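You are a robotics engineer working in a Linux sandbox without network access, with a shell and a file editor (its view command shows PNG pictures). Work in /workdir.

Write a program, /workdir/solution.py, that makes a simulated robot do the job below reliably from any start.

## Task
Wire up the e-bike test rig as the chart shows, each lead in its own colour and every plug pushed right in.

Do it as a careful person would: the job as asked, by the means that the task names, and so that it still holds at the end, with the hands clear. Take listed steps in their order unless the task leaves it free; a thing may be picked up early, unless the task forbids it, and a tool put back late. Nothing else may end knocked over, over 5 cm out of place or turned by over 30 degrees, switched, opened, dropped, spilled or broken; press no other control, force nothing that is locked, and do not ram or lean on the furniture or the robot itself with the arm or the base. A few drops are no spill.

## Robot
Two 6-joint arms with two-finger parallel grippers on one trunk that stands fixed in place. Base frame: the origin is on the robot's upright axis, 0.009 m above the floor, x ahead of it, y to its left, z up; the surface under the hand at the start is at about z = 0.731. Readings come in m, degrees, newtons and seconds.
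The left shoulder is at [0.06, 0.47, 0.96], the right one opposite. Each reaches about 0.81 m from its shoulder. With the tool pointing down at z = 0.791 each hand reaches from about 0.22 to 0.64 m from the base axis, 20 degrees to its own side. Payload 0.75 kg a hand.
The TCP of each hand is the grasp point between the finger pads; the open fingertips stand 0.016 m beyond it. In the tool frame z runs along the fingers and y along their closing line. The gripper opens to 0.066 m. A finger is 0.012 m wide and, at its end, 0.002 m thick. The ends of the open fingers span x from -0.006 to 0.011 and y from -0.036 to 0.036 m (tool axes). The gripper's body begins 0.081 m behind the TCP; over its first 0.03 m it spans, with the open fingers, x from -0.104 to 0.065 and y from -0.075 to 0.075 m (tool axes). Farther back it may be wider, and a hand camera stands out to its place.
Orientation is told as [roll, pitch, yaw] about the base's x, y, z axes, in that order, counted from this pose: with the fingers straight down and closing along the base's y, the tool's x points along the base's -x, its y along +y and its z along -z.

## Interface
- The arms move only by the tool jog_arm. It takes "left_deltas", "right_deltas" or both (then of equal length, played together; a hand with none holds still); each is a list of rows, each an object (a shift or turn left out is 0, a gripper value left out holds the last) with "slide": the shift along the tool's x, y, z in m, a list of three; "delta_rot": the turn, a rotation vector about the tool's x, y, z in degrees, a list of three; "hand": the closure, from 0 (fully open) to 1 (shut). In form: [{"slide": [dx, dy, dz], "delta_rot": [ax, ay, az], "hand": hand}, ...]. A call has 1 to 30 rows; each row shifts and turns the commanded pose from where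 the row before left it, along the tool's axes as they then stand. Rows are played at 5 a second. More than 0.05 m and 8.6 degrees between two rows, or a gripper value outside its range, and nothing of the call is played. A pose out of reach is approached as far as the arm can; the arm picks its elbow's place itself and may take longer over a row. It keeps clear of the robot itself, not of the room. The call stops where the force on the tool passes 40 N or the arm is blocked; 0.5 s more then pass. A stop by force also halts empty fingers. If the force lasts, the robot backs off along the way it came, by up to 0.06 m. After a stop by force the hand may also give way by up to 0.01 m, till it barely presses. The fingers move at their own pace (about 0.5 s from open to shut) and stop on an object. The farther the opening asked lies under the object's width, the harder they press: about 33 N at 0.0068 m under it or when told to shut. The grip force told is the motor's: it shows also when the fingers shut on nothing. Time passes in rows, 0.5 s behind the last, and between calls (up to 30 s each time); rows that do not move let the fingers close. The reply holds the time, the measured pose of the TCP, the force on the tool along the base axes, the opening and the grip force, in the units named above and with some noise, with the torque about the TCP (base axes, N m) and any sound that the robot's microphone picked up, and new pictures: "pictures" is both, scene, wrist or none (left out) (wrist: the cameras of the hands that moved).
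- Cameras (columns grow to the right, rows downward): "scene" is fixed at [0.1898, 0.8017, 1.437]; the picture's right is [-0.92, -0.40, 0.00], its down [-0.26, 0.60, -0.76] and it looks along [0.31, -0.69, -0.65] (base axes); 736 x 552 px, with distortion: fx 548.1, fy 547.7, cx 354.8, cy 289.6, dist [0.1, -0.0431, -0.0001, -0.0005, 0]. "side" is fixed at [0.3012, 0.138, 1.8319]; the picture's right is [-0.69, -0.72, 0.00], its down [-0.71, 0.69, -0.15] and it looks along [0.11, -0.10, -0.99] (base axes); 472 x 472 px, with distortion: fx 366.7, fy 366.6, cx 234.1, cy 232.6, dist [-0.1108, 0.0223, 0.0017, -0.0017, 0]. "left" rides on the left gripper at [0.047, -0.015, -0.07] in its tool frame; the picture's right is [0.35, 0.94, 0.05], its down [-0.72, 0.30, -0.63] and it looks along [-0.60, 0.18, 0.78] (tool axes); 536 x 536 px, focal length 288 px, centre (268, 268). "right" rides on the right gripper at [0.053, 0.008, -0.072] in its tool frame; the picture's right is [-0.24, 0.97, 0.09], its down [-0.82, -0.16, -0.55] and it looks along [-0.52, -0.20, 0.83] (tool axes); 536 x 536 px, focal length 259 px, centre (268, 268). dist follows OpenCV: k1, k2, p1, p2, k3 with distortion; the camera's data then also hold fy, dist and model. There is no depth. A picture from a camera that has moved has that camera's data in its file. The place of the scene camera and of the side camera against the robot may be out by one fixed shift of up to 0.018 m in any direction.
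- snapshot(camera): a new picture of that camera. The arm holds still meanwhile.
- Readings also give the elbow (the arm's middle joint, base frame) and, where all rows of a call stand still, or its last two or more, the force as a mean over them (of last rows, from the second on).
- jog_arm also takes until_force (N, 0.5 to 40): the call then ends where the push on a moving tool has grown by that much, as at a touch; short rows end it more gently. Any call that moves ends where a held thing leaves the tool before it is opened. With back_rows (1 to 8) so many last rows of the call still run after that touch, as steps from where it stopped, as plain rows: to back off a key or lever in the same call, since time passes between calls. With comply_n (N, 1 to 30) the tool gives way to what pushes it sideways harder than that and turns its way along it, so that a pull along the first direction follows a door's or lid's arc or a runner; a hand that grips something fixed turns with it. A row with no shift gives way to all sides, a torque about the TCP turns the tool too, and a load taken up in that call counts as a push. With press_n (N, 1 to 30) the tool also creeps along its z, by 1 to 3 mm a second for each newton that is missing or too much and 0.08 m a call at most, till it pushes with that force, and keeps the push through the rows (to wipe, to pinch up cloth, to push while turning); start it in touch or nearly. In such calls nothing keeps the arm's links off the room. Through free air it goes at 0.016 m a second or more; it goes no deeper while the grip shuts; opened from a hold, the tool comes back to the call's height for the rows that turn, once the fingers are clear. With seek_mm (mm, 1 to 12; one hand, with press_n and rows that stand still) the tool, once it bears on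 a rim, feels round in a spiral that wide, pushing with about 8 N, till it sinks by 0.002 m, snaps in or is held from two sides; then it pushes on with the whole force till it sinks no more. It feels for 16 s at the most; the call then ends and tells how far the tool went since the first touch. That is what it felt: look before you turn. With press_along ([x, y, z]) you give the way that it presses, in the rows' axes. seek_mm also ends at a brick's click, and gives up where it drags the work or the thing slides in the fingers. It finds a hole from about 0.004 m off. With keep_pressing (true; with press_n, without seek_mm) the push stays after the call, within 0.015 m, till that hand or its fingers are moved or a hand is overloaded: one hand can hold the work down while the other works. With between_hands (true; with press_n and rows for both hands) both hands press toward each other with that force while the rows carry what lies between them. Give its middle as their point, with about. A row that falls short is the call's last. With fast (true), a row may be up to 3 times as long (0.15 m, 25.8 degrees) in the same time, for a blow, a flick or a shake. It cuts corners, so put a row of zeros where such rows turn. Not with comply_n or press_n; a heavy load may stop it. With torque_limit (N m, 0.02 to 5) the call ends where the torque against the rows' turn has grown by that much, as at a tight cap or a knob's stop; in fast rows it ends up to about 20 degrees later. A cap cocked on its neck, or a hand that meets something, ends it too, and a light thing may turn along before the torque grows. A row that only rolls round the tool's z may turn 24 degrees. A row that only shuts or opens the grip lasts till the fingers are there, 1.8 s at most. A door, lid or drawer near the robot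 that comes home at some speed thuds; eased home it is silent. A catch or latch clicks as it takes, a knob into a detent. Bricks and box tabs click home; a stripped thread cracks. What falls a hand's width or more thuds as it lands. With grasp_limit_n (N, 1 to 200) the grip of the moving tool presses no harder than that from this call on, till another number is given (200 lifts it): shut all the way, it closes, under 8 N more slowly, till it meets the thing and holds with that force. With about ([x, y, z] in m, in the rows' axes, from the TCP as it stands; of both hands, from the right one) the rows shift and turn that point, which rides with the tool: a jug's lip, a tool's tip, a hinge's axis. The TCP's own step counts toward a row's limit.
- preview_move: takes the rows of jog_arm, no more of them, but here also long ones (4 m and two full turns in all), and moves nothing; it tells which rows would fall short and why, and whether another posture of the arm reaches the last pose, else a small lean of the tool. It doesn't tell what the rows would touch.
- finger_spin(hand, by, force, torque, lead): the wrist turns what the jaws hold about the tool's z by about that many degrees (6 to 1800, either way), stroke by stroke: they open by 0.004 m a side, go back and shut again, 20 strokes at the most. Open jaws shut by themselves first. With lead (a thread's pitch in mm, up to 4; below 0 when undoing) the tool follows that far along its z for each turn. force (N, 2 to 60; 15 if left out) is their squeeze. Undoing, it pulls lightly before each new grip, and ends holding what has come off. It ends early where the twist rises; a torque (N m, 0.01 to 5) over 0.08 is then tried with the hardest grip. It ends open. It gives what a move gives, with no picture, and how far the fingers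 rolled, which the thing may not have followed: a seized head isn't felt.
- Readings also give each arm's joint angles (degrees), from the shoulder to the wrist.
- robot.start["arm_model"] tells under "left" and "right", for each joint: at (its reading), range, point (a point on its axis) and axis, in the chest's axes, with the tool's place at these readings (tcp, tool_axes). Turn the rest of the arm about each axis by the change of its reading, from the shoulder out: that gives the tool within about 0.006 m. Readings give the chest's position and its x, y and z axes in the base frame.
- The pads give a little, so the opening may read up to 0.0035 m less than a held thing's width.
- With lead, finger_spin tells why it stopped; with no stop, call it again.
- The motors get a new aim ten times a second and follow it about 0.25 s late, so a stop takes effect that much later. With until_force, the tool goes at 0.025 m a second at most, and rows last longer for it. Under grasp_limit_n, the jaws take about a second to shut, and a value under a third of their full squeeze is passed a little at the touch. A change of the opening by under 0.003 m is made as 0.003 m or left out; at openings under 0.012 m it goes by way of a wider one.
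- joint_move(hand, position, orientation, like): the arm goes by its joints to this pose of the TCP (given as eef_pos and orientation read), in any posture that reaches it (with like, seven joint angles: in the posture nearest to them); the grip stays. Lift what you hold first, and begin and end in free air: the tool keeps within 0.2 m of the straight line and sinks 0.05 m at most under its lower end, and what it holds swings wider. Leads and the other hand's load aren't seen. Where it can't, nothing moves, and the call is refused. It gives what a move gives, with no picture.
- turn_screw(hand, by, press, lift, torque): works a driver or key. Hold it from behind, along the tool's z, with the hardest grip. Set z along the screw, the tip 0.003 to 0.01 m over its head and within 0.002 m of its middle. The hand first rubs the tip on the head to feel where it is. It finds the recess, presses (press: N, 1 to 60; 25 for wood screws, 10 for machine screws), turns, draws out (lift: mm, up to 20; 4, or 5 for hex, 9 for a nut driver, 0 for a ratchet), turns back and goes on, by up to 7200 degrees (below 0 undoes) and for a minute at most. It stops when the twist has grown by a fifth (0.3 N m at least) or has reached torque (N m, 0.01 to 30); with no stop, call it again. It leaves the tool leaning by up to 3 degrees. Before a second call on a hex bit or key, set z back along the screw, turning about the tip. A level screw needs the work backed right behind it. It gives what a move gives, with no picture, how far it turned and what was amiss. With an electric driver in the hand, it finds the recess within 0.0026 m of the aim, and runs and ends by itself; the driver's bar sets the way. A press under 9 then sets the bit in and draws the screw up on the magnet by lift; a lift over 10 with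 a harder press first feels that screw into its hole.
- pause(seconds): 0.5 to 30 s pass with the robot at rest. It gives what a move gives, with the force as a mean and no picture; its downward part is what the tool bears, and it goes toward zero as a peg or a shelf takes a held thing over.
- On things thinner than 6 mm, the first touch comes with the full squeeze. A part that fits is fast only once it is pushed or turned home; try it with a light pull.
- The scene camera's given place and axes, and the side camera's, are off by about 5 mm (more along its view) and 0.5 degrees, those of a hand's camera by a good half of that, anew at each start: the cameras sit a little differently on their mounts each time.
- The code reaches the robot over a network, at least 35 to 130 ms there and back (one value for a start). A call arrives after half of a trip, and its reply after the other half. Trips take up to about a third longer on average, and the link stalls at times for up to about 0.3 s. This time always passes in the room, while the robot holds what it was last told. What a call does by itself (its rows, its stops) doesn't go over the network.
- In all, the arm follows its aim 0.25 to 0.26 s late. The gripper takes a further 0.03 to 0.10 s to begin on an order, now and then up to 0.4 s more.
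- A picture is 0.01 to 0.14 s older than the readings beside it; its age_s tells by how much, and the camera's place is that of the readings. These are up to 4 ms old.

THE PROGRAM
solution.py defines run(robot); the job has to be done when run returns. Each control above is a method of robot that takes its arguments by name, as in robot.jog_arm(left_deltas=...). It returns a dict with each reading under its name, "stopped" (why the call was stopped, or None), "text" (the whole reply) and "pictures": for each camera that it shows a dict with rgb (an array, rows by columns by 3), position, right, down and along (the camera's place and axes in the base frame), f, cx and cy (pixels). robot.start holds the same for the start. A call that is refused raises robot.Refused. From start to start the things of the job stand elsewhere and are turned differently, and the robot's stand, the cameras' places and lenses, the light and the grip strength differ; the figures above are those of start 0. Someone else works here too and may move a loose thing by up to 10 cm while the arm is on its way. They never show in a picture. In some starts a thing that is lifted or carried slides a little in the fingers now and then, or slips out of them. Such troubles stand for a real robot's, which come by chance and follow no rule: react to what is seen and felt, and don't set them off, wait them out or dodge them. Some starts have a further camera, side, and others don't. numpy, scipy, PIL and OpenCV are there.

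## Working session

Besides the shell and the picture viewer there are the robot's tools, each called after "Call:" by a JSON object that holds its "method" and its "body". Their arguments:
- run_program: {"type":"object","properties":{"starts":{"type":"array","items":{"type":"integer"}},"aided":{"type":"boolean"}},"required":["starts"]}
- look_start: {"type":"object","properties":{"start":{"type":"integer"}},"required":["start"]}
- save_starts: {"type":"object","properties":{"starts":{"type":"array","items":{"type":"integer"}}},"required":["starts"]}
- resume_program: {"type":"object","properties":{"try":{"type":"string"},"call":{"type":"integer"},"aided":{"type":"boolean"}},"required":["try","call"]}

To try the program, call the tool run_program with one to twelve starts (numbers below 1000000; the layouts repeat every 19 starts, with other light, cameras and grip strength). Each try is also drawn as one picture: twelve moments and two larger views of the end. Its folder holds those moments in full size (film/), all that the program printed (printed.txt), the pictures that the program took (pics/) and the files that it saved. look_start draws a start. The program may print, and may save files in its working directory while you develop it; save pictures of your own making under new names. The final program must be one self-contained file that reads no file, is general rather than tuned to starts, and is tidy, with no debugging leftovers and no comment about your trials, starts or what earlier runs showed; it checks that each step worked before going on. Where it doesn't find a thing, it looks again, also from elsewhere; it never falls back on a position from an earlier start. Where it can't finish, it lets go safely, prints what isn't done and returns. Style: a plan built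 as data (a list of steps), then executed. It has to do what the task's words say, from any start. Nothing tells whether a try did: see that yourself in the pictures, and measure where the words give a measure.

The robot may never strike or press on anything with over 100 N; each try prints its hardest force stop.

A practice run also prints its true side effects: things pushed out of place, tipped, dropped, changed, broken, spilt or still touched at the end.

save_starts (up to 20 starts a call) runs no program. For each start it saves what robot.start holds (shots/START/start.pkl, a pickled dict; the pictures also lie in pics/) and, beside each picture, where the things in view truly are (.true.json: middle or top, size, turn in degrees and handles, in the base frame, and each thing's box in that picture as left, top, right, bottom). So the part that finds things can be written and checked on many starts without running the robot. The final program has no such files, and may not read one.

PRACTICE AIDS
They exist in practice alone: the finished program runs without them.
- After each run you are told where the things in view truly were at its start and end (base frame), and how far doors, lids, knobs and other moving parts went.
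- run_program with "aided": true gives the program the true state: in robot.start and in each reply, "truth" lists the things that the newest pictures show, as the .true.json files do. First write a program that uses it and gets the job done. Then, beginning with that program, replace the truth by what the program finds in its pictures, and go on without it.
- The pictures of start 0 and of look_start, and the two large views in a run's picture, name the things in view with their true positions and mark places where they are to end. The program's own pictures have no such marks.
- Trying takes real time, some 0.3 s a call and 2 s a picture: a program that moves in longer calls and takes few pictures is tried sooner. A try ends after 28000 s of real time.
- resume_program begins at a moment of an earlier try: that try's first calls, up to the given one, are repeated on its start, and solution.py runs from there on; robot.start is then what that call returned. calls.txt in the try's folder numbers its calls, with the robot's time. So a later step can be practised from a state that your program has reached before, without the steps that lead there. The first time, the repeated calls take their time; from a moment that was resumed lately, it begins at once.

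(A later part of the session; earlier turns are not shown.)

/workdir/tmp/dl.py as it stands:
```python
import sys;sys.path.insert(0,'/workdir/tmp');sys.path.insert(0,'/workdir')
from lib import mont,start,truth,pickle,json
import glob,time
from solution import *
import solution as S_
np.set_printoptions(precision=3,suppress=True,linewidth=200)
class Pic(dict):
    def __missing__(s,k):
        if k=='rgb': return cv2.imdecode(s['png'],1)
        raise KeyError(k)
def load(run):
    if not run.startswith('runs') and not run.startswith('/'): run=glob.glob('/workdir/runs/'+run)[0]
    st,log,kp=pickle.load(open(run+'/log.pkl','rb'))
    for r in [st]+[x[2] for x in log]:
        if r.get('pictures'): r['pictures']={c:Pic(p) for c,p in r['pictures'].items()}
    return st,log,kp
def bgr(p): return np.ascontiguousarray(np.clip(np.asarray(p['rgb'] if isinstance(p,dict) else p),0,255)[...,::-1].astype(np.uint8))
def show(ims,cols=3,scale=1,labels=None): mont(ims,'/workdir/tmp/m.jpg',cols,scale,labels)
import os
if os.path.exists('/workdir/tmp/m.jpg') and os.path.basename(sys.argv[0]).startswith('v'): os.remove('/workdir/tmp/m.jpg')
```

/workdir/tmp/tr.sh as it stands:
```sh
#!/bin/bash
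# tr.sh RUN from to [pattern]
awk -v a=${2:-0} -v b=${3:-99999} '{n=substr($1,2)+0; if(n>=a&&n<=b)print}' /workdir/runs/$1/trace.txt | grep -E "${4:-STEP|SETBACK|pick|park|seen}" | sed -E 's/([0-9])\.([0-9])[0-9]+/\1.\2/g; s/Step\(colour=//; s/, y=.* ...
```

```bash
cd /workdir && cat src/70_pick.py src/80_insert.py
```

```text
# ------------------------------------------------------------------ picking up

# How to take a lying plug: the hand's lean, the fingers' place along the body and their opening.
Grip = namedtuple("Grip", "tilt roll along opening", defaults=(25 * DEG, 0, -0.003, 0.024))
HOVER_OPENING = 0.036
SOFT_SQUEEZE, FULL_SQUEEZE = 5, 200  # limits in newtons
LEG = 0.19  # left to itself a lead lies in a U; this is the length of each leg
CORD_ALONG = -0.02  # a grip farther back than this takes the plug by its cord


def grip_pose(plug, grip):
    """The hand round the lying plug, with its lowest fingertip on the table."""
    R = attitude(plug.heading, grip.tilt + np.arcsin(plug.axis[2]), grip.roll)
    radius = BODY_RADIUS if grip.along > CORD_ALONG else CORD_RADIUS
    overlap = (BODY_RADIUS - np.abs(R[2, :2]) @ (0.007, radius)) / -R[2, 2]
    middle = plug.middle - np.clip(plug.middle[2] - LYING_Z, -0.003, 0.003) * Z
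    return Pose(middle + grip.along * plug.axis - R @ (0.001, 0, FINGERTIP - overlap), R)


def in_hand(plug, grip):
    return plug.moved(grip_pose(plug, grip).inv())


def tightness(room):
    return (max(0.008 - room, 0) / 0.003) ** 2


def descents(cell, arm, pose, plug, opening):
    """The postures from which the hand can be lowered to this pose at a plug on the table."""
    hover = pose.shifted(0.07 * Z - 0.03 * direction(plug.heading))
    for strain, q, _ in arm.postures(pose, hover):
        room = min(clearance(arm, pose, opening, cell.filled), clearance(arm, hover, HOVER_OPENING, cell.filled))
        if room > 0:
            yield Choice(strain + tightness(room), q)


def straightened(cell, plug, grip):
    """The plug as it would lie if its cord ran straight to it from where this grip takes hold."""
    if grip.along > CORD_ALONG:
        return plug
    cord = cv2.GaussianBlur(0.7 * (cell.leads == COLOURS.index(plug.colour)) + 0.3 * (cell.leads >= 0), (0, 0), 1.5)
    point, heading = plug.middle + CORD_ALONG * plug.axis, plug.heading
    point[2], bends = LYING_Z, np.linspace(-0.7, 0.7, 21)
    for _ in range(round((CORD_ALONG - grip.along) / 0.01)):
        probes = point - direction(heading + bends)[:, None] * np.linspace(0.005, 0.025, 9)[:, None]
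        heading += bends[np.argmax(on_grid(cord, probes).mean(axis=1) - 0.1 * bends ** 2)]
        point = point - 0.01 * direction(heading)
    return Plug(plug.colour, point - grip.along * direction(heading), direction(heading))


def crowding(cell, plug, grip):
    """The cost of the leads that lie where the fingers come down for this grip, or worse, on what they take."""
    offsets = GRID[cell.leads >= 0] - plug.middle
    ahead, aside = offsets @ direction(plug.heading), np.abs(offsets @ direction(plug.heading + np.pi / 2))
    own = (cell.leads[cell.leads >= 0] == COLOURS.index(plug.colour)) & (aside < BODY_RADIUS + 0.0025)
    under = (np.abs(ahead - grip.along - 0.002) < 0.009) & (aside < grip.opening / 2 + 0.004)
    return np.where(aside < 0.005, 24, 6)[under & ~own].sum() * (GRID_STEP / 0.01) ** 2


def free_grip(cell, arm, plug, grip):
    """The grip with the fingers placed where the leads are least in their way."""
    def cost(other):
        room = clearance(arm, grip_pose(plug, other), other.opening, cell.filled)
        return (crowding(cell, plug, other) + tightness(room)
                + ((other.along - grip.along) / 0.005) ** 2 + 0.055 / other.opening)

    openings = [min(grip.opening, 0.02), grip.opening]
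    openings += [0.03] * int(abs(grip.roll) < 12 * DEG) + [0.04, 0.055] * int(grip.along < CORD_ALONG and not grip.roll)
    return min((grip._replace(along=grip.along + shift, opening=opening)
                for shift, opening in product((-0.005, -0.0025, 0, 0.0025), openings)), key=cost)


def grips_plug(arm):
    return 0.009 < arm.width < 0.0145


def grips_cord(arm, view):
    """A cord high up between the fingers does not keep them apart, but it is seen in front of them."""
    backs, asides = np.array(list(product(np.linspace(0.006, 0.03, 13), (-0.002, 0, 0.002)))).T
    slit = view.tool(np.c_[0.008 + 0.25 * backs, asides, FINGERTIP - backs])
    return arm.width > 0.001 or np.sum(view.palette.names(view.colours(slit)) == COLOURS.index(arm.held.colour)) > 1


def see_held(arm, view, trust=1.0):
    """Find the held plug in the hand's view. Returns it in the rig frame.

    One view tells its distance and pitch only roughly; a small change of these is trusted by this much.
    """
    def edges(_, plug):
        points, normals = upper_edges(view, plug)
        camera_side = view.tool.R[:, 1] * np.sign(arm.seat.p[1])
        shown = ((points - plug.middle) @ camera_side < 0.0045) | past_fingers(view, points)
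        return points[shown], normals[shown]

    if not grips_plug(arm):
        raise Setback("the fingers hold no plug")
    known = arm.held._replace(axis=unit(arm.held.axis * (1, 0, 1)))
    seen = clearest(fit_plug(view, known.shifted(slip * known.axis).moved(view.tool),
                             (0.004, 0.002, 0.003, 0.006, 0.2), 0.003, edges)
                    for slip in (0, -0.004, 0.004, -0.008, 0.008)).moved(view.tool.inv())
    trace("held", seen.share, seen.middle * 1e3, seen.axis / DEG, "tip", seen.moved(view.tool).tip * 1e3, seen.moved(view.tool).axis[1:] / DEG, "w", arm.width * 1e3)
    keep("plug", tuple(seen.moved(view.tool)))
    if seen.share < 0.52:
        raise Setback("the plug does not lie right in the fingers")
    if seen.axis @ known.axis > np.cos(12 * DEG) and np.linalg.norm(seen.middle - known.middle) < 0.006:
        ray = unit(seen.middle - arm.seat.p)
        seen = Plug(seen.colour, seen.middle + (1 - trust) * ray * ((known.middle - seen.middle) @ ray),
                    unit(seen.axis + (1 - trust) * (known.axis - seen.axis)))
    arm.held = seen
    return seen.moved(view.tool)


def entangled(cell, view, plug):
    """Whether another lead runs over the held plug's body, or one that is plugged in is pinched beside it.

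    A pinched cord comes out from between the fingers, and looks thicker than those down on the table.
    """
    names = view.palette.names(view.rgb)
    others = (names >= 0) & (names != COLOURS.index(plug.colour))
    body = plug.middle + np.outer(np.linspace(-0.014, 0.008, 22), plug.axis)
    fixed = others & np.isin(names, [COLOURS.index(colour) for colour in cell.filled.values()])
    radii = cv2.distanceTransform(np.uint8(fixed), cv2.DIST_L2, 0) * view.local(plug.shoulder)[2] / view.f
    ahead = np.linspace(0.018, 0.04, 16)[:, None]
    lines = [plug.middle + ahead * plug.axis + (aside + slant * ahead) * view.tool.R[:, 1]
             for aside, slant in product(np.linspace(-0.007, 0.007, 15), np.linspace(-0.3, 0.3, 13))]
    radius = np.percentile(sample(radii, view.project(lines)), 30, axis=1).max()
    return sample(np.float32(others), view.project([body])).mean() > 0.16 or 0.74 < radius / CORD_RADIUS < 2


def ease_off(cell, arm):
    """Take the push off the hand."""
    with suppress(Setback):
        cell.play(arm, arm.rows([arm.at_ease()], 0.25))
    if np.linalg.norm(arm.force[:2]) > 9:
        trace("resync", arm.force)
        cell.resync(arm)


def let_go(cell, arm):
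    ease_off(cell, arm)
    arm.held = None
    cell.play(arm, [{"hand": closure(Grip().opening)}], grasp_limit_n=FULL_SQUEEZE)


def settle(cell, arm, pose, free):
    """Set the fingertips gently down on the table in this pose; in the air the upward force reads as free."""
    for rise in (0.004, 0, -0.003, -0.006, -0.009, -0.012):
        path = straight_path(arm, [pose.shifted(rise * Z)])
        cell.play(arm, arm.rows(arm.commands(path), 0.15) + [STILL])
        trace("lower", arm.tool.minus(pose) * MMDEG, arm.force)
        if arm.force[2] > free + 7 or rise < 0 and arm.tool.p[2] < pose.p[2] - rise / 2:
            break
    if arm.force[2] > free + 12:
        ease_off(cell, arm)


def lower(cell, arm, pose, **manner):
    """Bring the hand down onto the table from above. Returns how the upward force reads in the air."""
    cell.move(arm, pose.shifted(0.05 * Z), pose.shifted(0.018 * Z), pace=0.4, **manner)
    free = arm.force[2]
    settle(cell, arm, pose, free)
    return free


def take(cell, arm, plug, grip):
    """Close the fingers on the plug or its cord, and lift it. Returns the view of it."""
    arm.held, pose = in_hand(plug, grip), grip_pose(plug, grip)
    by_cord = grip.along < CORD_ALONG
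    reply = cell.play(arm, [{"hand": 1}, STILL], look=by_cord, grasp_limit_n=FULL_SQUEEZE)
    trace("grasp", grip.along * 1e3, grip.opening * 1e3, arm.width * 1e3)
    if not (grips_cord(arm, cell.view(arm, reply, learn=False)) if by_cord else grips_plug(arm)):
        raise Setback("the fingers did not get the lead")
    back = -direction(plug.heading)
    drawn = pose.shifted(0.008 * Z + 0.025 * back)
    buried = not by_cord and crowding(cell, plug, Grip(along=BODY_LENGTH / 2, opening=0)) > 6
    way = [drawn] if buried and clearance(arm, drawn, arm.width, cell.filled) > 0.003 else []
    return cell.move(arm, *way, pose.shifted((CARRY_Z - plug.middle[2]) * Z + 0.02 * back), pace=0.3, look=True)


def pick_up(cell, arm, plug, grip):
    """Take up a lying plug with about this grip. Returns the view of it in the fingers."""
    arm.taken = straightened(cell, plug, grip)
    grip = free_grip(cell, arm, arm.taken, grip)
    lower(cell, arm, grip_pose(arm.taken, grip), opening=grip.opening)
    return take(cell, arm, arm.taken, grip)


def laying_pose(held, spot, roll=0.0):
    """The hand's pose that puts the held plug where the spot plug is."""
    R = attitude(0, np.arctan2(held.axis[2], held.axis[0]))
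    R = about(Z, spot.heading) @ about(X, roll) @ turn(np.cross(R @ held.axis, X)) @ R
    return Pose(spot.middle - R @ held.middle, R)


# ----------------------------------------------------------------- plugging in

MOUTH_DEPTH = 0.0008  # from here on the socket holds the pin's tip from the sides
TAPER_DEPTH = 0.0017  # a pin that stops short of this has missed the socket
STAYING_DEPTH = 0.005  # from here on a plug stays in the socket by itself
SAGGING_DEPTH = 0.007  # short of this, it may hang askew
PUSH_STEP = 0.0012
LEEWAY = -0.0014, -0.0004  # of the body's height over the socket's axis; with its tail up, it jams
FORCE_STEP, FORCE_LIMIT, PULL_LIMIT, LIFT_LIMIT = 1.8, 33, 30, 4  # newtons


def home_depth(cell, step):
    """How deep the step's plug must be seen to be in. One that was heard to snap in is judged less strictly."""
    return PIN_LENGTH - 0.0007 * (step.y in cell.latched)


def socket_pose(held, y, depth, roll, rise=0.0):
    """The hand's pose that puts the held plug's pin this deep into the socket at y."""
    return laying_pose(held, plugged(held.colour, y, depth), roll).shifted(rise * Z)


def entries(cell, step, arm, held):
    """The postures, each with the hand's roll, from which the held plug can be pushed into its socket.

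    The camera judges the plug best if it lies in the fingers at a middling tilt.
    """
    hold = (max(abs(np.arcsin(held.axis[2]) / DEG - 30) - 11, 0) / 1.5) ** 2
    for roll in np.arange(-49, 50, 7) * DEG:
        home = socket_pose(held, step.y, PIN_LENGTH, roll)
        for strain, q, _ in arm.postures(home, socket_pose(held, step.y, -0.04, roll, CARRY_Z)):
            if clearance(arm, home, Grip().opening, cell.filled.keys() - {step.y}) > 0.001:
                yield Choice(strain + hold + (roll / (12 * DEG)) ** 2, q, roll)


def carry(cell, step, q, heading, goals, last_heading=0.0):
    """The best of the goals for a plug that is held in this posture with this heading.

    Once the lead's other end is plugged in, a turn the wrong way round would put a loop into it.
    """
    free_side = np.sign(step.y - step.other_y) * 110 * DEG
    wanted = wrap(last_heading - free_side) - wrap(heading - free_side)

    def cost(goal):
        turned = winding(q, goal.q)
        looped = step.other_y in cell.filled and abs(turned - wanted) > np.pi
        return 25 * looped + (turned / (130 * DEG)) ** 2 + 0.5 * (q[4] * goal.q[4] < 0)

    return cheapest(goal.plus(cost(goal)) for goal in goals)


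def push(cell, arm, plug, y, roll, rise=0.0):
    """Push the held plug, last seen as given, straight on into the socket until it snaps.

    The arm is soft and the plug pivots easily in the fingers. So the hand goes in short steps, is
    steered back towards the socket's axis after each, and pushes harder only while the plug sticks.
    """
    held = plug.moved(arm.tool.inv())
    q, lead, aim, force, lift = arm.q, arm.lead(), plug.tip[0], 0.0, 0.0
    deepest, idle, since_snap = aim, 0, 0
    for _ in range(70):
        plug = held.moved(arm.tool)
        depth = plug.tip[0]
        deepest, idle = (depth, 0) if depth > deepest + 0.0005 else (deepest, idle + 1)
        missed = depth < TAPER_DEPTH and (force > 6 or idle > 9)
        strained = max(-arm.force @ arm.rig.R[:, 0], 0.7 * force) > FORCE_LIMIT
        trace("push", force, plug.tip * 1e3 - y * 1e3 * Y, arm.rig.R.T @ arm.force, np.r_[plug.middle[1:] * 1e3 - (y * 1e3, 0), lift])
        if missed or strained or depth > PIN_LENGTH + 0.001 or since_snap > 2:
            break
        height = rise * np.interp(depth, (0.003, 0.006), (1, 0.4))
        off_axis, stride = (plug.middle - (0, y, height))[1:], PUSH_STEP
        if max(depth, deepest) < MOUTH_DEPTH:
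            lead += 0.5 * (q - arm.q)
            stride *= 0.4 if np.linalg.norm(off_axis) > 0.0008 - 0.2 * depth else 1
        else:
            too_high = off_axis[1] - np.clip(off_axis[1], *LEEWAY)
            lift = np.clip(lift - 500 * too_high, -LIFT_LIMIT, LIFT_LIMIT)
            if aim - depth > 0.0005:
                force += FORCE_STEP * np.interp(abs(too_high), (0.0005, 0.0015), (1, 0.3))
        aim = min(aim + 0.0005, depth) + stride
        q = arm.joints_for(socket_pose(held, y, aim, roll, height), arm.q)
        cell.play(arm, arm.rows([arm.linkage.forward(q + lead + arm.give(held.tip, force, lift))[0]], 0.15))
        since_snap += cell.snap


def depth_held(cell, arm):
    """Look how deep the held plug's pin is in its socket."""
    return see_held(arm, cell.view(arm, cell.play(arm, [STILL], look=True), learn=False), trust=0.4).tip[0]


def try_push(cell, arm, plug, y, *aim):
    """Push the held plug and tell how deep its pin then is."""
    cell.snap = False
    with suppress(Setback):
        push(cell, arm, plug, y, *aim)
    return PIN_LENGTH if cell.snap else depth_held(cell, arm)


def depth_seen(view, step):
    """How deep a plug of the step's colour is in its socket; zero if the view shows none there."""
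    plug = clearest(fit_plug(view, plugged(step.colour, step.y, depth), (0.004, 0.001, 0.0007, 0.03, 0.02), 0.003)
                    for depth in (PIN_LENGTH, STAYING_DEPTH))
    trace("seen", step.colour, step.y, plug.share, plug.tip * 1e3 - step.y * 1e3 * Y, plug.axis[1:] / DEG)
    keep("plug", tuple(plug))
    return max(plug.tip[0], 0) if plug.share > 0.5 and abs(plug.tip[1] - step.y) < 0.003 else 0


def leave(cell, step, arm):
    """Leave the held plug in the socket, draw the hand back and see that the plug is right in."""
    cell.filled[step.y] = step.colour
    let_go(cell, arm)
    if cell.snap:
        cell.latched.add(step.y)
    view = cell.move(arm, arm.tool.shifted(0.045 * Z - 0.025 * X), pace=0.3, look=True)
    if depth_seen(view, step) < home_depth(cell, step):
        raise Setback("the plug is not right in")


def plug_in(cell, step, arm):
    """Take the held plug to its socket, push it in and leave it there. After a miss, aim higher or lower."""
    choice = carry(cell, step, arm.q, arm.held.moved(arm.tool).heading, entries(cell, step, arm, arm.held))
    see_held(arm, cell.travel(arm, choice, pace=0.7, look=True), trust=0.6)
    y, roll = step.y, choice.what
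    cell.latched.discard(y)
    trace("entry", choice.cost, roll / DEG, choice.q / DEG)
    for rise in (0.0003, -0.002, 0.0025, 0.0045):
        cell.move(arm, socket_pose(arm.held, y, -0.026, roll, rise + 0.006),
                  socket_pose(arm.held, y, -0.014, roll, rise + 0.003), pace=0.25)
        view = cell.move(arm, socket_pose(arm.held, y, -0.007, roll, rise + 0.001), pace=0.08, look=True)
        if try_push(cell, arm, see_held(arm, view, trust=0.3), y, roll, rise) > STAYING_DEPTH:
            return leave(cell, step, arm)
        ease_off(cell, arm)
        cell.move(arm, arm.tool.shifted(-0.02 * X), pace=0.15)
        if arm.astray:
            cell.resync(arm)
    raise Setback("the plug did not go into the socket")


def pull_out(cell, step, arm):
    """Draw the held plug back out of the step's socket."""
    ease_off(cell, arm)
    eased = arm.q + arm.lead()
    for force in np.arange(4, PULL_LIMIT, FORCE_STEP):
        if arm.tool(arm.held.tip)[0] > -0.002:
            cell.play(arm, arm.rows([arm.linkage.forward(eased + arm.give(arm.held.tip, -force))[0]], 0.15))
    ease_off(cell, arm)
    if depth_held(cell, arm) > 0:
        raise Setback("the plug sticks half way in")
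    del cell.filled[step.y]


def press_home(cell, step, afresh):
    """Look closely at a plug that was left in its socket; if need be, take hold of it and push it home.

    With afresh, one that stands well out is drawn out and put in anew.
    """
    holds = [in_hand(plugged(step.colour, step.y), Grip(tilt * DEG, along=-0.006)) for tilt in (25, 35, 18)]
    choice = cheapest(Choice(cost + k, q, (arm, held, roll)) for arm, (k, held) in product(cell.arms, enumerate(holds))
                      for cost, q, roll in entries(cell, step, arm, held))
    if choice.cost == np.inf:
        raise Setback("no hand reaches the socket")
    y, (arm, held, roll) = step.y, choice.what
    depth = depth_seen(cell.travel(arm, choice, opening=Grip().opening, look=True), step)
    if not depth:
        del cell.filled[y]
        cell.hints[step.colour] = y
        raise Setback("the plug has come out of the socket")
    if depth < home_depth(cell, step):
        cell.move(arm, socket_pose(held, y, depth - 0.012, roll, 0.012), pace=0.25)
        cell.move(arm, socket_pose(held, y, depth, roll, -0.0025 * (depth < SAGGING_DEPTH)), pace=0.08)
        arm.held, arm.taken, cell.snap = held, plugged(step.colour, y), False
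        with suppress(Setback):
            view = cell.view(arm, cell.play(arm, [{"hand": 1}, STILL], look=True), learn=False)
            seen = see_held(arm, view)
            sag = min(seen.middle[2] + 0.001, 0) * 1.3
            depth = try_push(cell, arm, plugged(step.colour, y, seen.tip[0]).shifted(sag * Z), y, roll)
            if afresh and depth < PIN_LENGTH - 0.0017:
                pull_out(cell, step, arm)
        (leave if y in cell.filled else plug_in)(cell, step, arm)
```

```bash
cd /workdir && cat src/85_park.py src/90_plan.py
```

```text
# ------------------------------------------------- laying a plug down on its way

RETILT_COST = 4
SPAN = 0.27  # between the plugs of a lead that is laid out slack
HOIST_Z, TOUCHDOWN_Z = 0.51, 0.38  # held this high by one end, a lead hangs clear, or its other end lies on the table
TRAIL = 0.055  # how far behind a held plug its lead hangs down
RELAY_COST = 45  # of a spot from which a plug would have to be moved once more


def lean(grip):
    return ((grip.tilt - Grip().tilt) / (12 * DEG)) ** 2 + (grip.roll / (10 * DEG)) ** 2


# The grips that are good enough to push a plug in with, and their costs.
FIRM_GRIPS = {grip: lean(grip) + (grip.roll / (14 * DEG)) ** 4
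              for grip in (Grip(tilt * DEG, roll * DEG, Grip().along if tilt > 15 else 0.002)
                           for roll, tilt in product((0, -9, 9, -18, 18, -26, 26), (25, 19, 31, 12, 37, 0)))}


@lru_cache(None)
def tilted_entries(cell, step, arm, tilt):
    return list(entries(cell, step, arm, in_hand(Plug(step.colour, LYING_Z * Z, X), Grip(tilt))))


def steeper(tilt):
    return [other for other in np.array([25, 32, 38]) * DEG if other > tilt + 3 * DEG]


def retilted_entries(cell, step, arm, tilt):
    return [goal.plus(RETILT_COST) for other in steeper(tilt) for goal in tilted_entries(cell, step, arm, other)]


def usual_entries(cell, step, arm, tilt):
    return tilted_entries(cell, step, arm, tilt) + retilted_entries(cell, step, arm, tilt)


def other_leads(cell, colour):
    return (cell.leads >= 0) & (cell.leads != COLOURS.index(colour))


def cramped(cell, colour, middles, axes):
    """For plugs of this colour that lie with these middles and axes, the cost of other leads close by."""
    room = on_grid(cv2.distanceTransform(np.uint8(~other_leads(cell, colour)), cv2.DIST_L2, 3) * GRID_STEP,
                   middles[:, None] + np.array([[-0.03], [-0.008], [0.008], [0.02]]) * axes[:, None])
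    return 2 * np.maximum(1 - room / (0.01, 0.025, 0.025, 0.012), 0).sum(axis=1)


def leave_lying(cell, step, arm):
    cell.hints[step.colour] = arm.tool(arm.held.middle)[1]
    let_go(cell, arm)


def retilt(cell, step, arm):
    """If the socket calls for more tilt, hold the plug softly and let the table turn it in the fingers."""
    def best(goals, last_heading=0.0):
        return carry(cell, step, arm.q, arm.held.moved(arm.tool).heading, goals, last_heading)

    def settings():
        x, aside, headings = np.array(list(product(np.arange(-0.2, -0.07, 0.03), np.linspace(-0.075, 0.075, 7),
                                                   (-0.5, 0, 0.5)))).T
        middles = np.c_[x, step.y + aside, np.full(len(x), LYING_Z)]
        costs = 3 * cramped(cell, step.colour, middles, direction(headings))
        costs += 15 * apart(middles, step.other_y * Y) - 10 * x
        for middle, heading, cost in zip(middles, headings, costs):
            spot = Plug(step.colour, middle, direction(heading))
            for wanted in steeper(tilt):
                grip = Grip(wanted + 6 * DEG, opening=0.018)  # the plug does not turn quite all the way
                way = best(descents(cell, arm, grip_pose(spot, grip), spot, grip.opening), heading)
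                if way.cost < np.inf:
                    onward = carry(cell, step, way.q, heading, tilted_entries(cell, step, arm, wanted))
                    yield Choice(cost + way.cost + onward.cost + lean(grip) / 4, way.q, (spot, grip))

    for reluctance in (0, 3):
        tilt = np.arcsin(arm.held.axis[2])
        as_it_is, retilted = best(entries(cell, step, arm, arm.held)), best(retilted_entries(cell, step, arm, tilt))
        choice = cheapest(settings() if retilted.cost + reluctance < as_it_is.cost else ())
        if choice.cost == np.inf:
            return
        cell.travel(arm, choice, pace=0.7)
        spot, grip = choice.what
        pose = grip_pose(spot, grip)
        trace("retilt", choice.cost, pose.p * 1e3, spot.heading / DEG, grip.tilt / DEG)
        free = lower(cell, arm, pose.shifted(0.005 * Z))
        cell.play(arm, [{"hand": 1}], grasp_limit_n=SOFT_SQUEEZE)
        settle(cell, arm, pose, free)
        see_held(arm, take(cell, arm, spot, grip))


@lru_cache(None)
def ways_in(cell, step):
    """For each hand and firm grip, what it costs at the least to put the step's plug in with them."""
    return [Choice(cost + cheapest(usual_entries(cell, step, arm, grip.tilt)).cost, what=(arm, grip))
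            for (grip, cost), arm in product(FIRM_GRIPS.items(), cell.arms)]


@lru_cache(None)
def prospect(cell, step, x, y, heading):
    """How much worse than at best a plug that lies there can be taken to the step's socket."""
    spot = Plug(step.colour, np.array([x, y, LYING_Z]), direction(heading))
    least = cheapest(ways_in(cell, step)).cost
    best = least + RELAY_COST + 60 * apart(spot.middle, (-0.12, step.y, 0))
    for cost, _, (arm, grip) in ways_in(cell, step):
        if cost < best:
            for strain, q, _ in descents(cell, arm, grip_pose(spot, grip), spot, grip.opening):
                entry = carry(cell, step, q, heading, usual_entries(cell, step, arm, grip.tilt))
                best = min(best, FIRM_GRIPS[grip] + strain + entry.cost)
    return best - least


def off_middle(cell, points):
    """The cost of these points for a plug that comes down only about there."""
    return (((points[:, 0] + 0.155) / 0.02) ** 2 + (np.maximum(np.abs(points[:, 1]) - 0.27, 0) / 0.03) ** 2
            + (np.maximum(0.13 - from_trunk(cell.arms[0], points), 0) / 0.015) ** 2)


def resting_spots(cell, step, plug):
    """Ways for this plug to lie elsewhere, each pointing as its lead would hold it there, and their costs.

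    The rest of the lead is to stay on the table.
    """
    if not cell.anchors(plug.colour):
        middles, axes = np.array(list(product(GRID[140:261:30, 110:891:30].reshape(-1, 3),
                                              direction(np.array([-105, -90, -70, 70, 90, 105]) * DEG)))).swapaxes(0, 1)
        costs = off_middle(cell, middles - SPAN * axes) + ((middles[:, 0] + 0.11) / 0.035) ** 2
    for anchor in cell.anchors(plug.colour):
        middles = GRID[110:291:15, 110:891:15].reshape(-1, 3)
        bends = plug.middle - LEG * plug.axis - np.outer(0.3 * apart(middles, plug.middle), X)
        bends[:, 2] = LYING_Z
        for _ in range(20):
            bends = anchor + 0.85 * LEG * unit(middles + LEG * unit(bends - middles) - anchor)
        axes = unit(middles - bends)
        costs = np.interp(apart(middles, anchor), np.array([1.5, 1.85, 1.86]) * LEG, (0, 8, np.inf))
        costs += 0.3 * np.arccos(axes[:, 0]) ** 2 + (from_edge(middles - LEG * axes).clip(max=0) / 0.02) ** 2
        costs += 4 * apart(middles, plug.middle) + 5 * np.abs(middles[:, 1] - step.y)
    costs += cramped(cell, plug.colour, middles, axes) + ((middles[:, 0] + 0.14) / 0.05) ** 2
    costs += (np.maximum(np.abs(middles[:, 1]) - 0.33, 0) / 0.04) ** 2
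    return [Choice(costs[k], what=Plug(plug.colour, middles[k], axes[k])) for k in np.argsort(costs)]


def landing(cell, step):
    """On which spot to let the lead's other plug down, before this step's goes to its socket."""
    crowd = cv2.GaussianBlur(np.float32(other_leads(cell, step.colour)), (0, 0), 0.035 / GRID_STEP)
    points = GRID[160:221:20, 160:841:20].reshape(-1, 3)
    outward = points - (-0.045, step.y, LYING_Z)
    costs = off_middle(cell, points) + ((np.linalg.norm(outward, axis=1) - SPAN) / 0.04) ** 2
    costs += 15 * on_grid(crowd, np.array([points + TRAIL * X, points, points - 0.03 * unit(outward)])).sum(axis=0)
    second = step._replace(y=step.other_y, other_y=step.y)
    return points[min(np.argsort(costs)[:24], key=lambda k: costs[k] + 3 * (outward[k, 1] * (second.y - step.y) < 0)
                      + prospect(cell, second, *points[k, :2], np.arctan2(outward[k, 1], outward[k, 0])) / 2)]


def hoist(cell, arm, q, spot):
    """Draw the held lead up, out of and clear of all others, and let its far end down on the spot.

    On the way up, the wrist turns as it is in the posture q.
    """
    def aloft(*point):
        for bend in np.arange(70, 20, -8) * DEG * np.sign(q[4]):
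            posture = arm.linkage.reach(np.r_[arm.q[:3], q[3], bend, q[5]], arm.rig(point), rounds=20)
            if posture[2] > arm.linkage.crank + 30 * DEG:
                break
        return posture

    x, y, _ = arm.tool.p
    over = spot + TRAIL * arm.tool_at(aloft(*spot[:2], TOUCHDOWN_Z)).R @ arm.held.axis
    cell.rest(cell.arms[arm is cell.arms[0]])
    for point in (((x - 0.13) / 2, y, HOIST_Z / 2), (-0.13, y, HOIST_Z), (*over[:2], HOIST_Z),
                  (*over[:2], TOUCHDOWN_Z)):
        cell.fly(arm, aloft(*point), pace=0.5)
        trace("hoist", np.array(point) * 1e3, arm.tool.p * 1e3, arm.q / DEG)


def parking(cell, step, arm, held, q, start, limit=np.inf):
    """The best pose, if its cost is under the limit, in which to lay down a plug that was taken up at start."""
    best, heading = Choice(), held.moved(arm.tool_at(q)).heading
    for cost, _, spot in resting_spots(cell, step, start):
        for roll in np.array([0, -12, 12, -24, 24]) * DEG:
            rolled = cost + (roll / (10 * DEG)) ** 2
            if rolled >= limit:
                break
            pose = laying_pose(held, spot, roll)
            laying = carry(cell, step, q, heading, descents(cell, arm, pose, spot, Grip().opening), spot.heading)
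            if rolled + laying.cost < limit:
                x, y, _ = spot.middle
                recoil = 0.015 * round(np.clip((start.middle[1] - y) / 0.06, -2, 2))
                onward = prospect(cell, step, x, round(y + recoil, 3), round(spot.heading / 0.15) * 0.15)
                if rolled + laying.cost + onward < limit:
                    limit = rolled + laying.cost + onward
                    best = Choice(limit, laying.q, pose)
    return best


def put_down(cell, step, arm):
    """Lay the held plug on a free spot, from which it can be taken to the step's socket."""
    choice = parking(cell, step, arm, arm.held, arm.q, arm.taken)
    if choice.cost == np.inf:
        raise Setback("there is no spot for the plug")
    pose, spot = choice.what, arm.held.moved(choice.what)
    if not cell.anchors(step.colour):
        hoist(cell, arm, choice.q, spot.middle - SPAN * spot.axis)
    cell.travel(arm, choice, pace=0.7)
    trace("park", choice.cost, arm.held.moved(pose).middle * 1e3, arm.held.moved(pose).heading / DEG, choice.q / DEG)
    lower(cell, arm, pose.shifted(0.002 * Z))
    leave_lying(cell, step, arm)
    cell.move(arm, pose.shifted(0.06 * Z), pace=0.3)


def sink(cell, arm):
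    """Bring the fingertips down to just over the table, as near to where they are as the arm can."""
    def choices():
        x, y, _ = arm.tool.p
        attitudes = [arm.tool.R] + [attitude(heading) for heading in np.arange(0, 360, 30) * DEG]
        for aside, R in product((0, 0.05, 0.1, 0.2, 0.3), attitudes):
            pose = Pose((np.clip(x, -0.24, -0.07), y + aside * arm.sign, TABLE_Z + FINGERTIP + 0.005), R)
            if clearance(arm, pose, Grip().opening, cell.filled) > 0:
                for strain, q, _ in arm.postures(pose):
                    yield Choice(0.02 * strain + 5 * aside + np.abs(q - arm.q).max(), q)

    cell.travel(arm, cheapest(choices()), pace=0.3)


def haul(cell, step, arm):
    """Lift the held cord towards the rig, so that a plug which hangs over the table's edge comes up."""
    anchor, = cell.anchors(step.colour)
    arm.held = arm.held.shifted(max(2 * LEG - apart(anchor, arm.taken.middle), 0) * arm.held.axis)
    plug = arm.held.moved(arm.tool)
    heading = -np.sign(anchor[1]) * np.pi / 2

    def lifts():
        for slant, swing in product((0.3, 0.6, 1, 1.5), (0, -0.5, 0.5)):
            pose = Pose(anchor + apart(anchor, arm.tool.p) * unit(Z - 0.3 * X + (slant - 0.3) * direction(heading)),
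                        about(Z, heading + swing - plug.heading) @ arm.tool.R)
            if clearance(arm, pose, 0, cell.filled) > 0.01:
                yield from (choice.plus(3 * slant + abs(swing)) for choice in arm.postures(pose))

    choice = carry(cell, step, arm.q, plug.heading, lifts(), heading)
    trace("haul", choice)
    cell.travel(arm, choice, pace=0.4)


# -------------------------------------------------------------------- the plan

Pick = namedtuple("Pick", "arm plug grip direct")  # if not direct, the plug is first laid down elsewhere
DETOUR_COST = 5
LEANS = [(tilt * DEG, roll * DEG) for tilt, roll in product((25, 12, 0, 35, -15), (0, -10, 10, -20, 20, -28, 28))]
BODY_HOLDS = ((-0.003, 0.024), (-0.003, 0.02))
CORD_HOLDS = ((-0.04, 0.018), (-0.06, 0.02), (-0.09, 0.022), (-0.12, 0.022))


class Step(namedtuple("Step", "colour socket y other_y")):
    """One plug to put into the socket at y. Its lead's other end goes to other_y."""

    @property
    def middle(self):
        return (self.y + self.other_y) / 2


def choose_pick(cell, step, plug, by_cord):
    """With which hand and how to take the plug for this step. What has been tried before counts as worse."""
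    def picks(arm, grips, direct):
        first = next(iter(grips))
        target = straightened(cell, plug, first)
        crowd = crowding(cell, target, first)
        for grip, cost in grips.items():
            hold = 0.5 * crowd if target is plug else 1.5 * crowd + 3 + (grip.roll / (12 * DEG)) ** 2
            hold += 5 * (1 - plug.share)
            for strain, q, _ in descents(cell, arm, grip_pose(target, grip), target, grip.opening):
                repeats = sum(np.abs(q - before.q).max() < 9 * DEG for before in tried)
                yield Choice(cost + hold - 60 * grip.along + strain + 2 * repeats ** 2, q, Pick(arm, plug, grip, direct))

    def onward(choice, limit):
        arm, _, grip, direct = choice.what
        if direct:
            return carry(cell, step, choice.q, plug.heading, usual_entries(cell, step, arm, grip.tilt))
        target, least = straightened(cell, plug, grip), cheapest(ways_in(cell, step)).cost
        return parking(cell, step, arm, in_hand(target, grip), choice.q, target, limit - least).plus(least)

    tried = [choice for earlier, choice in cell.picks if earlier == step]
    detour = DETOUR_COST + 2 * sum(not choice.what.direct for choice in tried[-1:])
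    choices, best = [], Choice()
    for arm in cell.arms:
        choices += [] if by_cord else picks(arm, FIRM_GRIPS, True)
        for hold in CORD_HOLDS + (() if by_cord else BODY_HOLDS):
            grips = [Grip(*leaning, *hold) for leaning in LEANS]
            choices.append(cheapest(picks(arm, {grip: detour + lean(grip) for grip in grips}, False)))
    for choice in sorted(choices, key=lambda choice: choice.cost):
        if choice.cost < best.cost:
            best = cheapest([best, choice.plus(onward(choice, best.cost - choice.cost).cost)])
    return best


def seen_again(cell, view, plug):
    """The plug as this closer view shows it, if it does."""
    if not plug.share:
        cell.leads[cell.leads == COLOURS.index(plug.colour)] = -1
    plugs = [near for near in loose_plugs(cell, view) if near.colour == plug.colour]
    plugs += [] if plug.share else cord_ends(cell, plug.colour)
    return min((near for near in plugs if apart(near.middle, plug.middle) < (0.03 if plug.share else 0.06)),
               key=lambda near: apart(near.middle, plug.middle) + (not near.share), default=None)


def fetch(cell, step, by_cord):
    """Pick up the handier of the lead's loose plugs, after a close look at it. Returns how it was taken."""
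    if cheapest(ways_in(cell, step)).cost == np.inf:
        raise Setback("no hand reaches the socket")
    plug = None
    for last in (False, False, True):
        choice = cheapest(choose_pick(cell, step, end, by_cord or hangs_over(end))
                          for end in ([plug] if plug else find_plugs(cell, step.colour)))
        if choice.cost == np.inf:
            raise Setback("no hand can take the plug where it lies")
        arm, expected, grip, direct = choice.what
        trace("pick", choice.cost, arm.side, expected.middle * 1e3, expected.heading / DEG, np.array(grip[:3]) / (DEG, DEG, 1e-3), direct, choice.q / DEG)
        plug = seen_again(cell, cell.travel(arm, choice, opening=HOVER_OPENING, look=True), expected)
        if not plug and (last or grip.along < CORD_ALONG):
            plug = expected
        if plug and apart(plug.middle, expected.middle) < 0.016 and apart(plug.axis, expected.axis) < 0.3:
            cell.picks.append((step, choice))
            view = pick_up(cell, arm, plug, grip)
            if direct and entangled(cell, view, see_held(arm, view)):
                raise Snag("another lead is caught in the fingers")
            if hangs_over(plug) and cell.anchors(step.colour):
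                haul(cell, step, arm)
            return choice.what
    raise Setback("the plug was not where it had been seen")


def connect(cell, step, afresh):
    """Bring a plug to the step's socket, by way of the table if it lies badly or has to change hands.

    With afresh, it is first drawn into the open by its cord.
    """
    if step.y in cell.filled:
        return press_home(cell, step, afresh)
    for by_cord in (afresh, False, False, False):
        arm, plug, grip, direct = fetch(cell, step, by_cord)
        if not direct:
            put_down(cell, step, arm)
            continue
        if step.other_y not in cell.filled:
            spot = landing(cell, step)
            hoist(cell, arm, carry(cell, step, arm.q, plug.heading, usual_entries(cell, step, arm, grip.tilt)).q, spot)
            cell.hints[step.colour] = spot[1]
        retilt(cell, step, arm)
        plug_in(cell, step, arm)
        if step.other_y in cell.filled:
            look_at_table(cell, step.middle)
        return
    raise Setback("the plug could not be brought within reach of the socket")


def free_hands(cell, step, caught):
    """After a setback, lay down what a hand still holds: on a free spot or, if it is caught, where it is."""
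    for arm in cell.arms:
        aloft = arm.held and step.y not in cell.filled and arm.tool(arm.held.middle)[2] > LYING_Z + 0.015
        if aloft and arm.width > 0.001:
            at_socket = np.linalg.norm(arm.tool(arm.held.tip) - step.y * Y) < 0.015
            with suppress(Setback):
                if arm.tool.p[2] < 0.1:
                    ease_off(cell, arm)
                    cell.move(arm, arm.tool.shifted(-np.clip(arm.tool.p[0] + 0.09, 0, 0.05) * X), pace=0.2)
                    at_socket &= not grips_plug(arm)
            if at_socket:
                cell.filled[step.y] = step.colour
            with suppress(Setback):
                if not (at_socket or caught):
                    put_down(cell, step, arm)
            with suppress(Setback):
                if arm.held and not at_socket:
                    sink(cell, arm)
        if arm.held:
            with suppress(Setback):
                leave_lying(cell, step, arm)


def carry_out(cell, step):
    """Try to do one step, a few times over if need be."""
    for cached in (tilted_entries, ways_in, prospect):
        cached.cache_clear()
    afresh = False
    for attempt in range(7):
        try:
            trace("STEP", step)
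            return connect(cell, step, afresh)
        except Setback as setback:
            trace("SETBACK", setback)
            cell.troubles[step], caught = setback, isinstance(setback, Snag)
            free_hands(cell, step, caught)
            afresh = not afresh and (caught or attempt % 3 == 1)


def inspect(cell, plan):
    """Look along the sockets. Returns the steps whose plugs are not seen to be right in."""
    done = set()
    for step in sorted(plan, key=lambda step: step.y):
        if step not in done and step.y in cell.filled:
            with suppress(Setback):
                view = cell.look_at((-0.01, step.y, 0), 0.25 * X - Z, 0.19, (-40, -20, 0, 20, 40, 160, 180, 200))
                done.update(near for near in plan
                            if abs(near.y - step.y) < 0.09 and depth_seen(view, near) >= home_depth(cell, near))
    return [step for step in plan if step not in done]


def lead_steps(ends, *sockets):
    """A lead's two steps, beginning with the socket that is nearer to it."""
    (first_y, first), (second_y, second) = sorted(sockets, key=lambda socket: abs(socket[0] - ends[0].middle[1]))
    return Step(ends[0].colour, first, first_y, second_y), Step(ends[0].colour, second, second_y, first_y)


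def burial(step, later, ends):
    """How badly the step's lead, once plugged in, lies over the lead with these ends that goes in later.

    Over a plug it is in the fingers' way; a cord that has to go to the rig's other side may catch on it.
    """
    half, angles = abs(step.y - step.other_y) / 2, np.linspace(0, np.pi, 40)
    loop = np.c_[-0.045 - (1.2 * LEG - 0.6 * half) * np.sin(angles),
                 step.middle + half * np.cos(angles), np.full(len(angles), LYING_Z)]
    drag = 2 if step.middle * later.middle < 0 else 0.3
    cost = 0
    for plug in ends:
        leg = plug.middle - np.outer(np.linspace(0, LEG, 20), plug.axis)
        covered = np.exp(-(apart(leg[:, None], loop).min(axis=1) / 0.03) ** 2)
        cost += covered[0] + drag * np.max(covered * np.linspace(1, 0.3, len(leg)))
    return cost


def make_plan(cell):
    """One step for each plug, the leads in the order in which they bury one another least."""
    find_rig(cell)
    ports = dict(zip(read_labels(cell), BLOCK_Y))
    for arm in cell.arms:
        tune(cell, arm)
    plugs, ends, steps = [], {}, {}
    for y in (-0.29, 0, 0.29):
        with suppress(Setback):
            plugs = distinct(plugs + look_at_table(cell, y))
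    for k, (colour, port) in enumerate(read_chart(cell)):
        ends[colour] = [plug for plug in plugs if plug.colour == colour][:2] or find_plugs(cell, colour)
        cell.hints[colour] = ends[colour][0].middle[1]
        steps[colour] = lead_steps(ends[colour], (CONTROLLER_Y[k], f"controller {k + 1}"), (ports[port], port))
    harm = {(first, later): burial(steps[first][0], steps[later][0], ends[later]) + 2 * ends[later][0].middle[0]
            for first, later in permutations(steps, 2)}
    order = min(permutations(steps), key=lambda order: sum(harm[pair] for pair in combinations(order, 2)))
    trace("order", order, *[(pair, round(burial(steps[pair[0]][0], steps[pair[1]][0], ends[pair[1]]), 1)) for pair in combinations(order, 2) if harm[pair] > 0])
    return [step for colour in order for step in steps[colour]]


def run(robot):
    cell = Cell(robot)
    try:
        plan = make_plan(cell)
    except Setback as setback:
        print(f"Nothing is wired: {setback}.")
        return
    undone = plan
    for _ in range(4):
        for step in undone:
            carry_out(cell, step)
        undone = inspect(cell, plan)
        if not undone:
            break
    for arm in cell.arms:
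        with suppress(Setback):
            cell.rest(arm)
    for step in undone:
        print(f"Not done: {step.colour} lead to {step.socket} ({cell.troubles.get(step, 'not seen right in')}).")
    print(f"{len(plan) - len(undone)} of {len(plan)} plugs are right in.")
```

```bash
cd /workdir/tmp && ls ../runs | tail -14 && ./tr.sh ../runs/048_*3002* 12 16 "" 260 30; sed -n 12,17p ../runs/048_*3002*/calls.txt | cut -c1-300; cat t67.py | head -30; cat t64.py | head -50
```

```text
047_start2002
047_start731004
048_start100002
048_start1034
048_start1059
048_start3000
048_start3001
048_start3002
048_start3003
048_start3004
048_start3005
048_start3006
048_start3007
048_start731004
12 27.8 s jog_arm
13 33.6 s jog_arm
14 35.4 s jog_arm
15 36.9 s jog_arm
16 37.7 s joint_move
17 40.6 s jog_arm
from t64 import *
for run,i,step,side in (('048_start1059',465,Step('purple','c3',CONTROLLER_Y[2],BLOCK_Y[4]),0),):
    cell,log,kp=cellat(run,i-1);arm=cell.arms[side]
    plugs=[p for p in loose_plugs(cell,getview(log,kp,i)) if p.colour==step.colour]
    for p in plugs:
        c=choose_pick(cell,step,p,False);print(run,p,c.cost)
        for hold in CORD_HOLDS:
          tg=straightened(cell,p,Grip(0,0,*hold));print(hold,tg)
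          for t in (25,0,-15):
            s=''
            for r in (-28,-20,-10,0,10,20,28):
                pose=grip_pose(tg,Grip(t*DEG,r*DEG,*hold));hover=pose.shifted(.07*Z-.03*direction(tg.heading))
                s+=f"{len(list(arm.postures(pose,hover)))}/{clearance(arm,pose,.024,cell.filled)*1e3:4.0f}/{clearance(arm,hover,.036,cell.filled)*1e3:4.0f}  "
            print(f'{t:4}',s)
          print([(round(c.cost,1),c.what.middle[:2],round(c.what.heading/DEG)) for c in resting_spots(cell,step,tg)[:3]])
from vh import *
class Rb: Refused=KeyError
S_._TRACE[0]=open('/dev/null','w')
def cellat(run,i):
    st,log,kp=load(run);k=max(k[1] for k in kp if k[0]=='state' and k[1]<=i)
    r=Rb();r.start={**st,**log[i-1][2]};cell,_=S_.load_state(r,kp['state',k]);return cell,log,kp
if __name__=='__main__':
  for run,i,side in (('047_start1059',579,0),('047_start1059',580,0),('047_start1059',590,0),('047_start731004',350,0),('047_start731004',359,0)):
    cell,log,kp=cellat(run,i);arm=cell.arms[side]
    body=arm.tool(hand_points(0)[1]);k=from_trunk(arm,body).argmin()
    print(run,i,arm.q/DEG,arm.reading.p,arm.tool.p,from_trunk(arm,body).min(),hand_points(0)[1][k],arm.rig(body[k]),'wrist',arm.reading((0,0,-arm.linkage.hand)),arm.linkage.shoulder,arm.linkage.hand)
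  print(arm.linkage.low/DEG,arm.linkage.high/DEG)
```

```bash
cd /workdir/tmp && cat vh.py | head -60; cat dev_head.py; cat dev_tail.py; cat full.py; cat tr.sh
```

```text
from dl import *
def draw(v,plug,size=480,half=.03,c=None):
    c=v.project(plug.middle+plug.axis*.006) if c is None else c;k=size/2/(half*v.f/v.local(plug.middle)[2])
    A=np.array([[k,0,size/2-k*c[0]],[0,k,size/2-k*c[1]]]);im=cv2.warpAffine(bgr(v.rgb),A,(size,size),flags=cv2.INTER_CUBIC)
    P,n=outline(v,plug)
    for u in v.project(np.r_[P,[plug.tip]]): cv2.circle(im,tuple(np.round((A@np.r_[u,1])*16).astype(int).tolist()),14,(255,255,0),-1,cv2.LINE_AA,4)
    return im
def getview(log,kp,i):
    h=[h for h in('left','right') if (h,i) in kp][0]
    if ('looks',i) in kp:
        p,R,w,hu=kp['looks',i];seat=Pose(p,R);pal=Palette();pal.white,pal.hues=w,hu
    else:
        ks=[k[1] for k in kp if k[0]=='state']
        if ks: seat=Pose(*pickle.loads(kp['state',max([k for k in ks if k<=i] or [min(ks)])])[0][h]['seat'])
        else:
            r=log[i-1][2];seat=Pose(r[h+'_eef_pos'],Rotation.from_euler('xyz',r[h+'_orientation'],degrees=True).as_matrix()@FINGERS_DOWN).inv()@camera_pose(r['pictures'][h])
        if ('pal'+h,0) not in kp:
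            pal=Palette()
            for j in [k[1] for k in kp if k[0]==h and k[1]>2][:25]: pal.learn(View(log[j-1][2]['pictures'][h],Pose(*kp[h,j]),seat,pal))
            kp['pal'+h,0]=pal
        pal=kp['pal'+h,0]
    v=View(log[i-1][2]['pictures'][h],Pose(*kp[h,i]),seat,pal);v.rgb/=pal.white;return v
if __name__=='__main__':
    st,log,kp=load(sys.argv[1]);ids=[int(a) for a in sys.argv[4:]]
    show([draw(getview(log,kp,i),Plug(*kp['plug',i]),int(sys.argv[3])) for i in ids],int(sys.argv[2]),1,ids)

import pickle as _pickle, time as _time
MMDEG = np.array([1e3, 1e3, 1e3, 57.3, 57.3, 57.3])
_LOG = []
_TRACE = [None]
_T0 = _time.time()
def trace(*a):
    def f(x):
        if isinstance(x, np.ndarray): return '[' + ' '.join(f'{v:.2f}' for v in x.ravel()) + ']'
        if isinstance(x, float): return f'{x:.3f}'
        return str(x)
    print(f'#{len(_LOG)}', *map(f, a), file=_TRACE[0], flush=True)
def _strip(r):
    return {k: ({c: {a: b for a, b in p.items() if a != 'rgb'} | {'png': cv2.imencode('.png', p['rgb'], [cv2.IMWRITE_PNG_COMPRESSION, 1])[1]} for c, p in v.items()} if k == 'pictures' else v) for k, v in r.items()}
_KEEP = {}
def keep(name, value):
    _KEEP[name, len(_LOG)] = value
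class _Rec:
    def __init__(s, robot):
        s._r = robot; s.start = robot.start; s.Refused = robot.Refused
    def __getattr__(s, n):
        def call(**k):
            r = getattr(s._r, n)(**k)
            _LOG.append((n, k, _strip(r), _time.time() - _T0))
            ex = [l for l in r['text'].split('\n') if not l.startswith(('time', 'left_', 'right_', 'chest', 'left joints', 'right joints', 'taken', 'stops so far'))]
            if ex: trace('!!', r.get('time'), *ex)
            return r
        return call
def save_state(cell, **more):
    d = {a.side: dict(rig=(a.rig.p, a.rig.R), seat=(a.seat.p, a.seat.R), command=(a.command.p, a.command.R), zeros=a.zeros, sag=a.sag, spread=a.spread, way=a.way, astray=a.astray, slack=dict(a.slack.__dict__), palette=dict(a.palette.__dict__)) for a in cell.arms}
    keep('state', _pickle.dumps((d, (dict(cell.filled), dict(cell.hints)), {k: tuple(v) if isinstance(v, tuple) else v for k, v in more.items()})))
def load_state(robot, blob):
    d, filled, more = _pickle.loads(blob)
    robot.start = dict(robot.start); robot.start['pictures'] = {s: dict(position=[0, 0, 0], right=X, down=Y, along=Z) for s in ('left', 'right')}
    cell = Cell(robot); cell.filled, cell.hints = filled
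    for a in cell.arms:
        for k, v in d[a.side].items():
            if k in ('slack', 'palette'): getattr(a, k).__dict__.update(v)
            else: setattr(a, k, Pose(*v) if isinstance(v, tuple) else v)
    cell.marks = controller_marks() + socket_marks() + [m for n, y in zip(PORT_NAMES, BLOCK_Y) for m in label_marks(n, y, 2)]
    return cell, more

_run = run
def run(robot):
    _TRACE[0] = open('trace.txt', 'w')
    try:
        _run(_Rec(robot))
    finally:
        _pickle.dump((_strip(robot.start), _LOG, _KEEP), open('log.pkl', 'wb'))
        print('real', round(_time.time() - _T0), 'cpu', round(_time.process_time()), 'pics', sum(len(x[2].get('pictures') or {}) for x in _LOG))

_co=carry_out
def carry_out(cell,step,*a):
    save_state(cell);return _co(cell,step,*a)
#!/bin/bash
# tr.sh RUN from to [pattern]
awk -v a=${2:-0} -v b=${3:-99999} '{n=substr($1,2)+0; if(n>=a&&n<=b)print}' /workdir/runs/$1/trace.txt | grep -E "${4:-STEP|SETBACK|pick|park|seen}" | sed -E 's/([0-9])\.([0-9])[0-9]+/\1.\2/g; s/Step\(colour=//; s/, y=.*//; s/socket=//' | grep -v "heard: snap *$" | cut -c1-${5:-170} | head -${6:-50}
```

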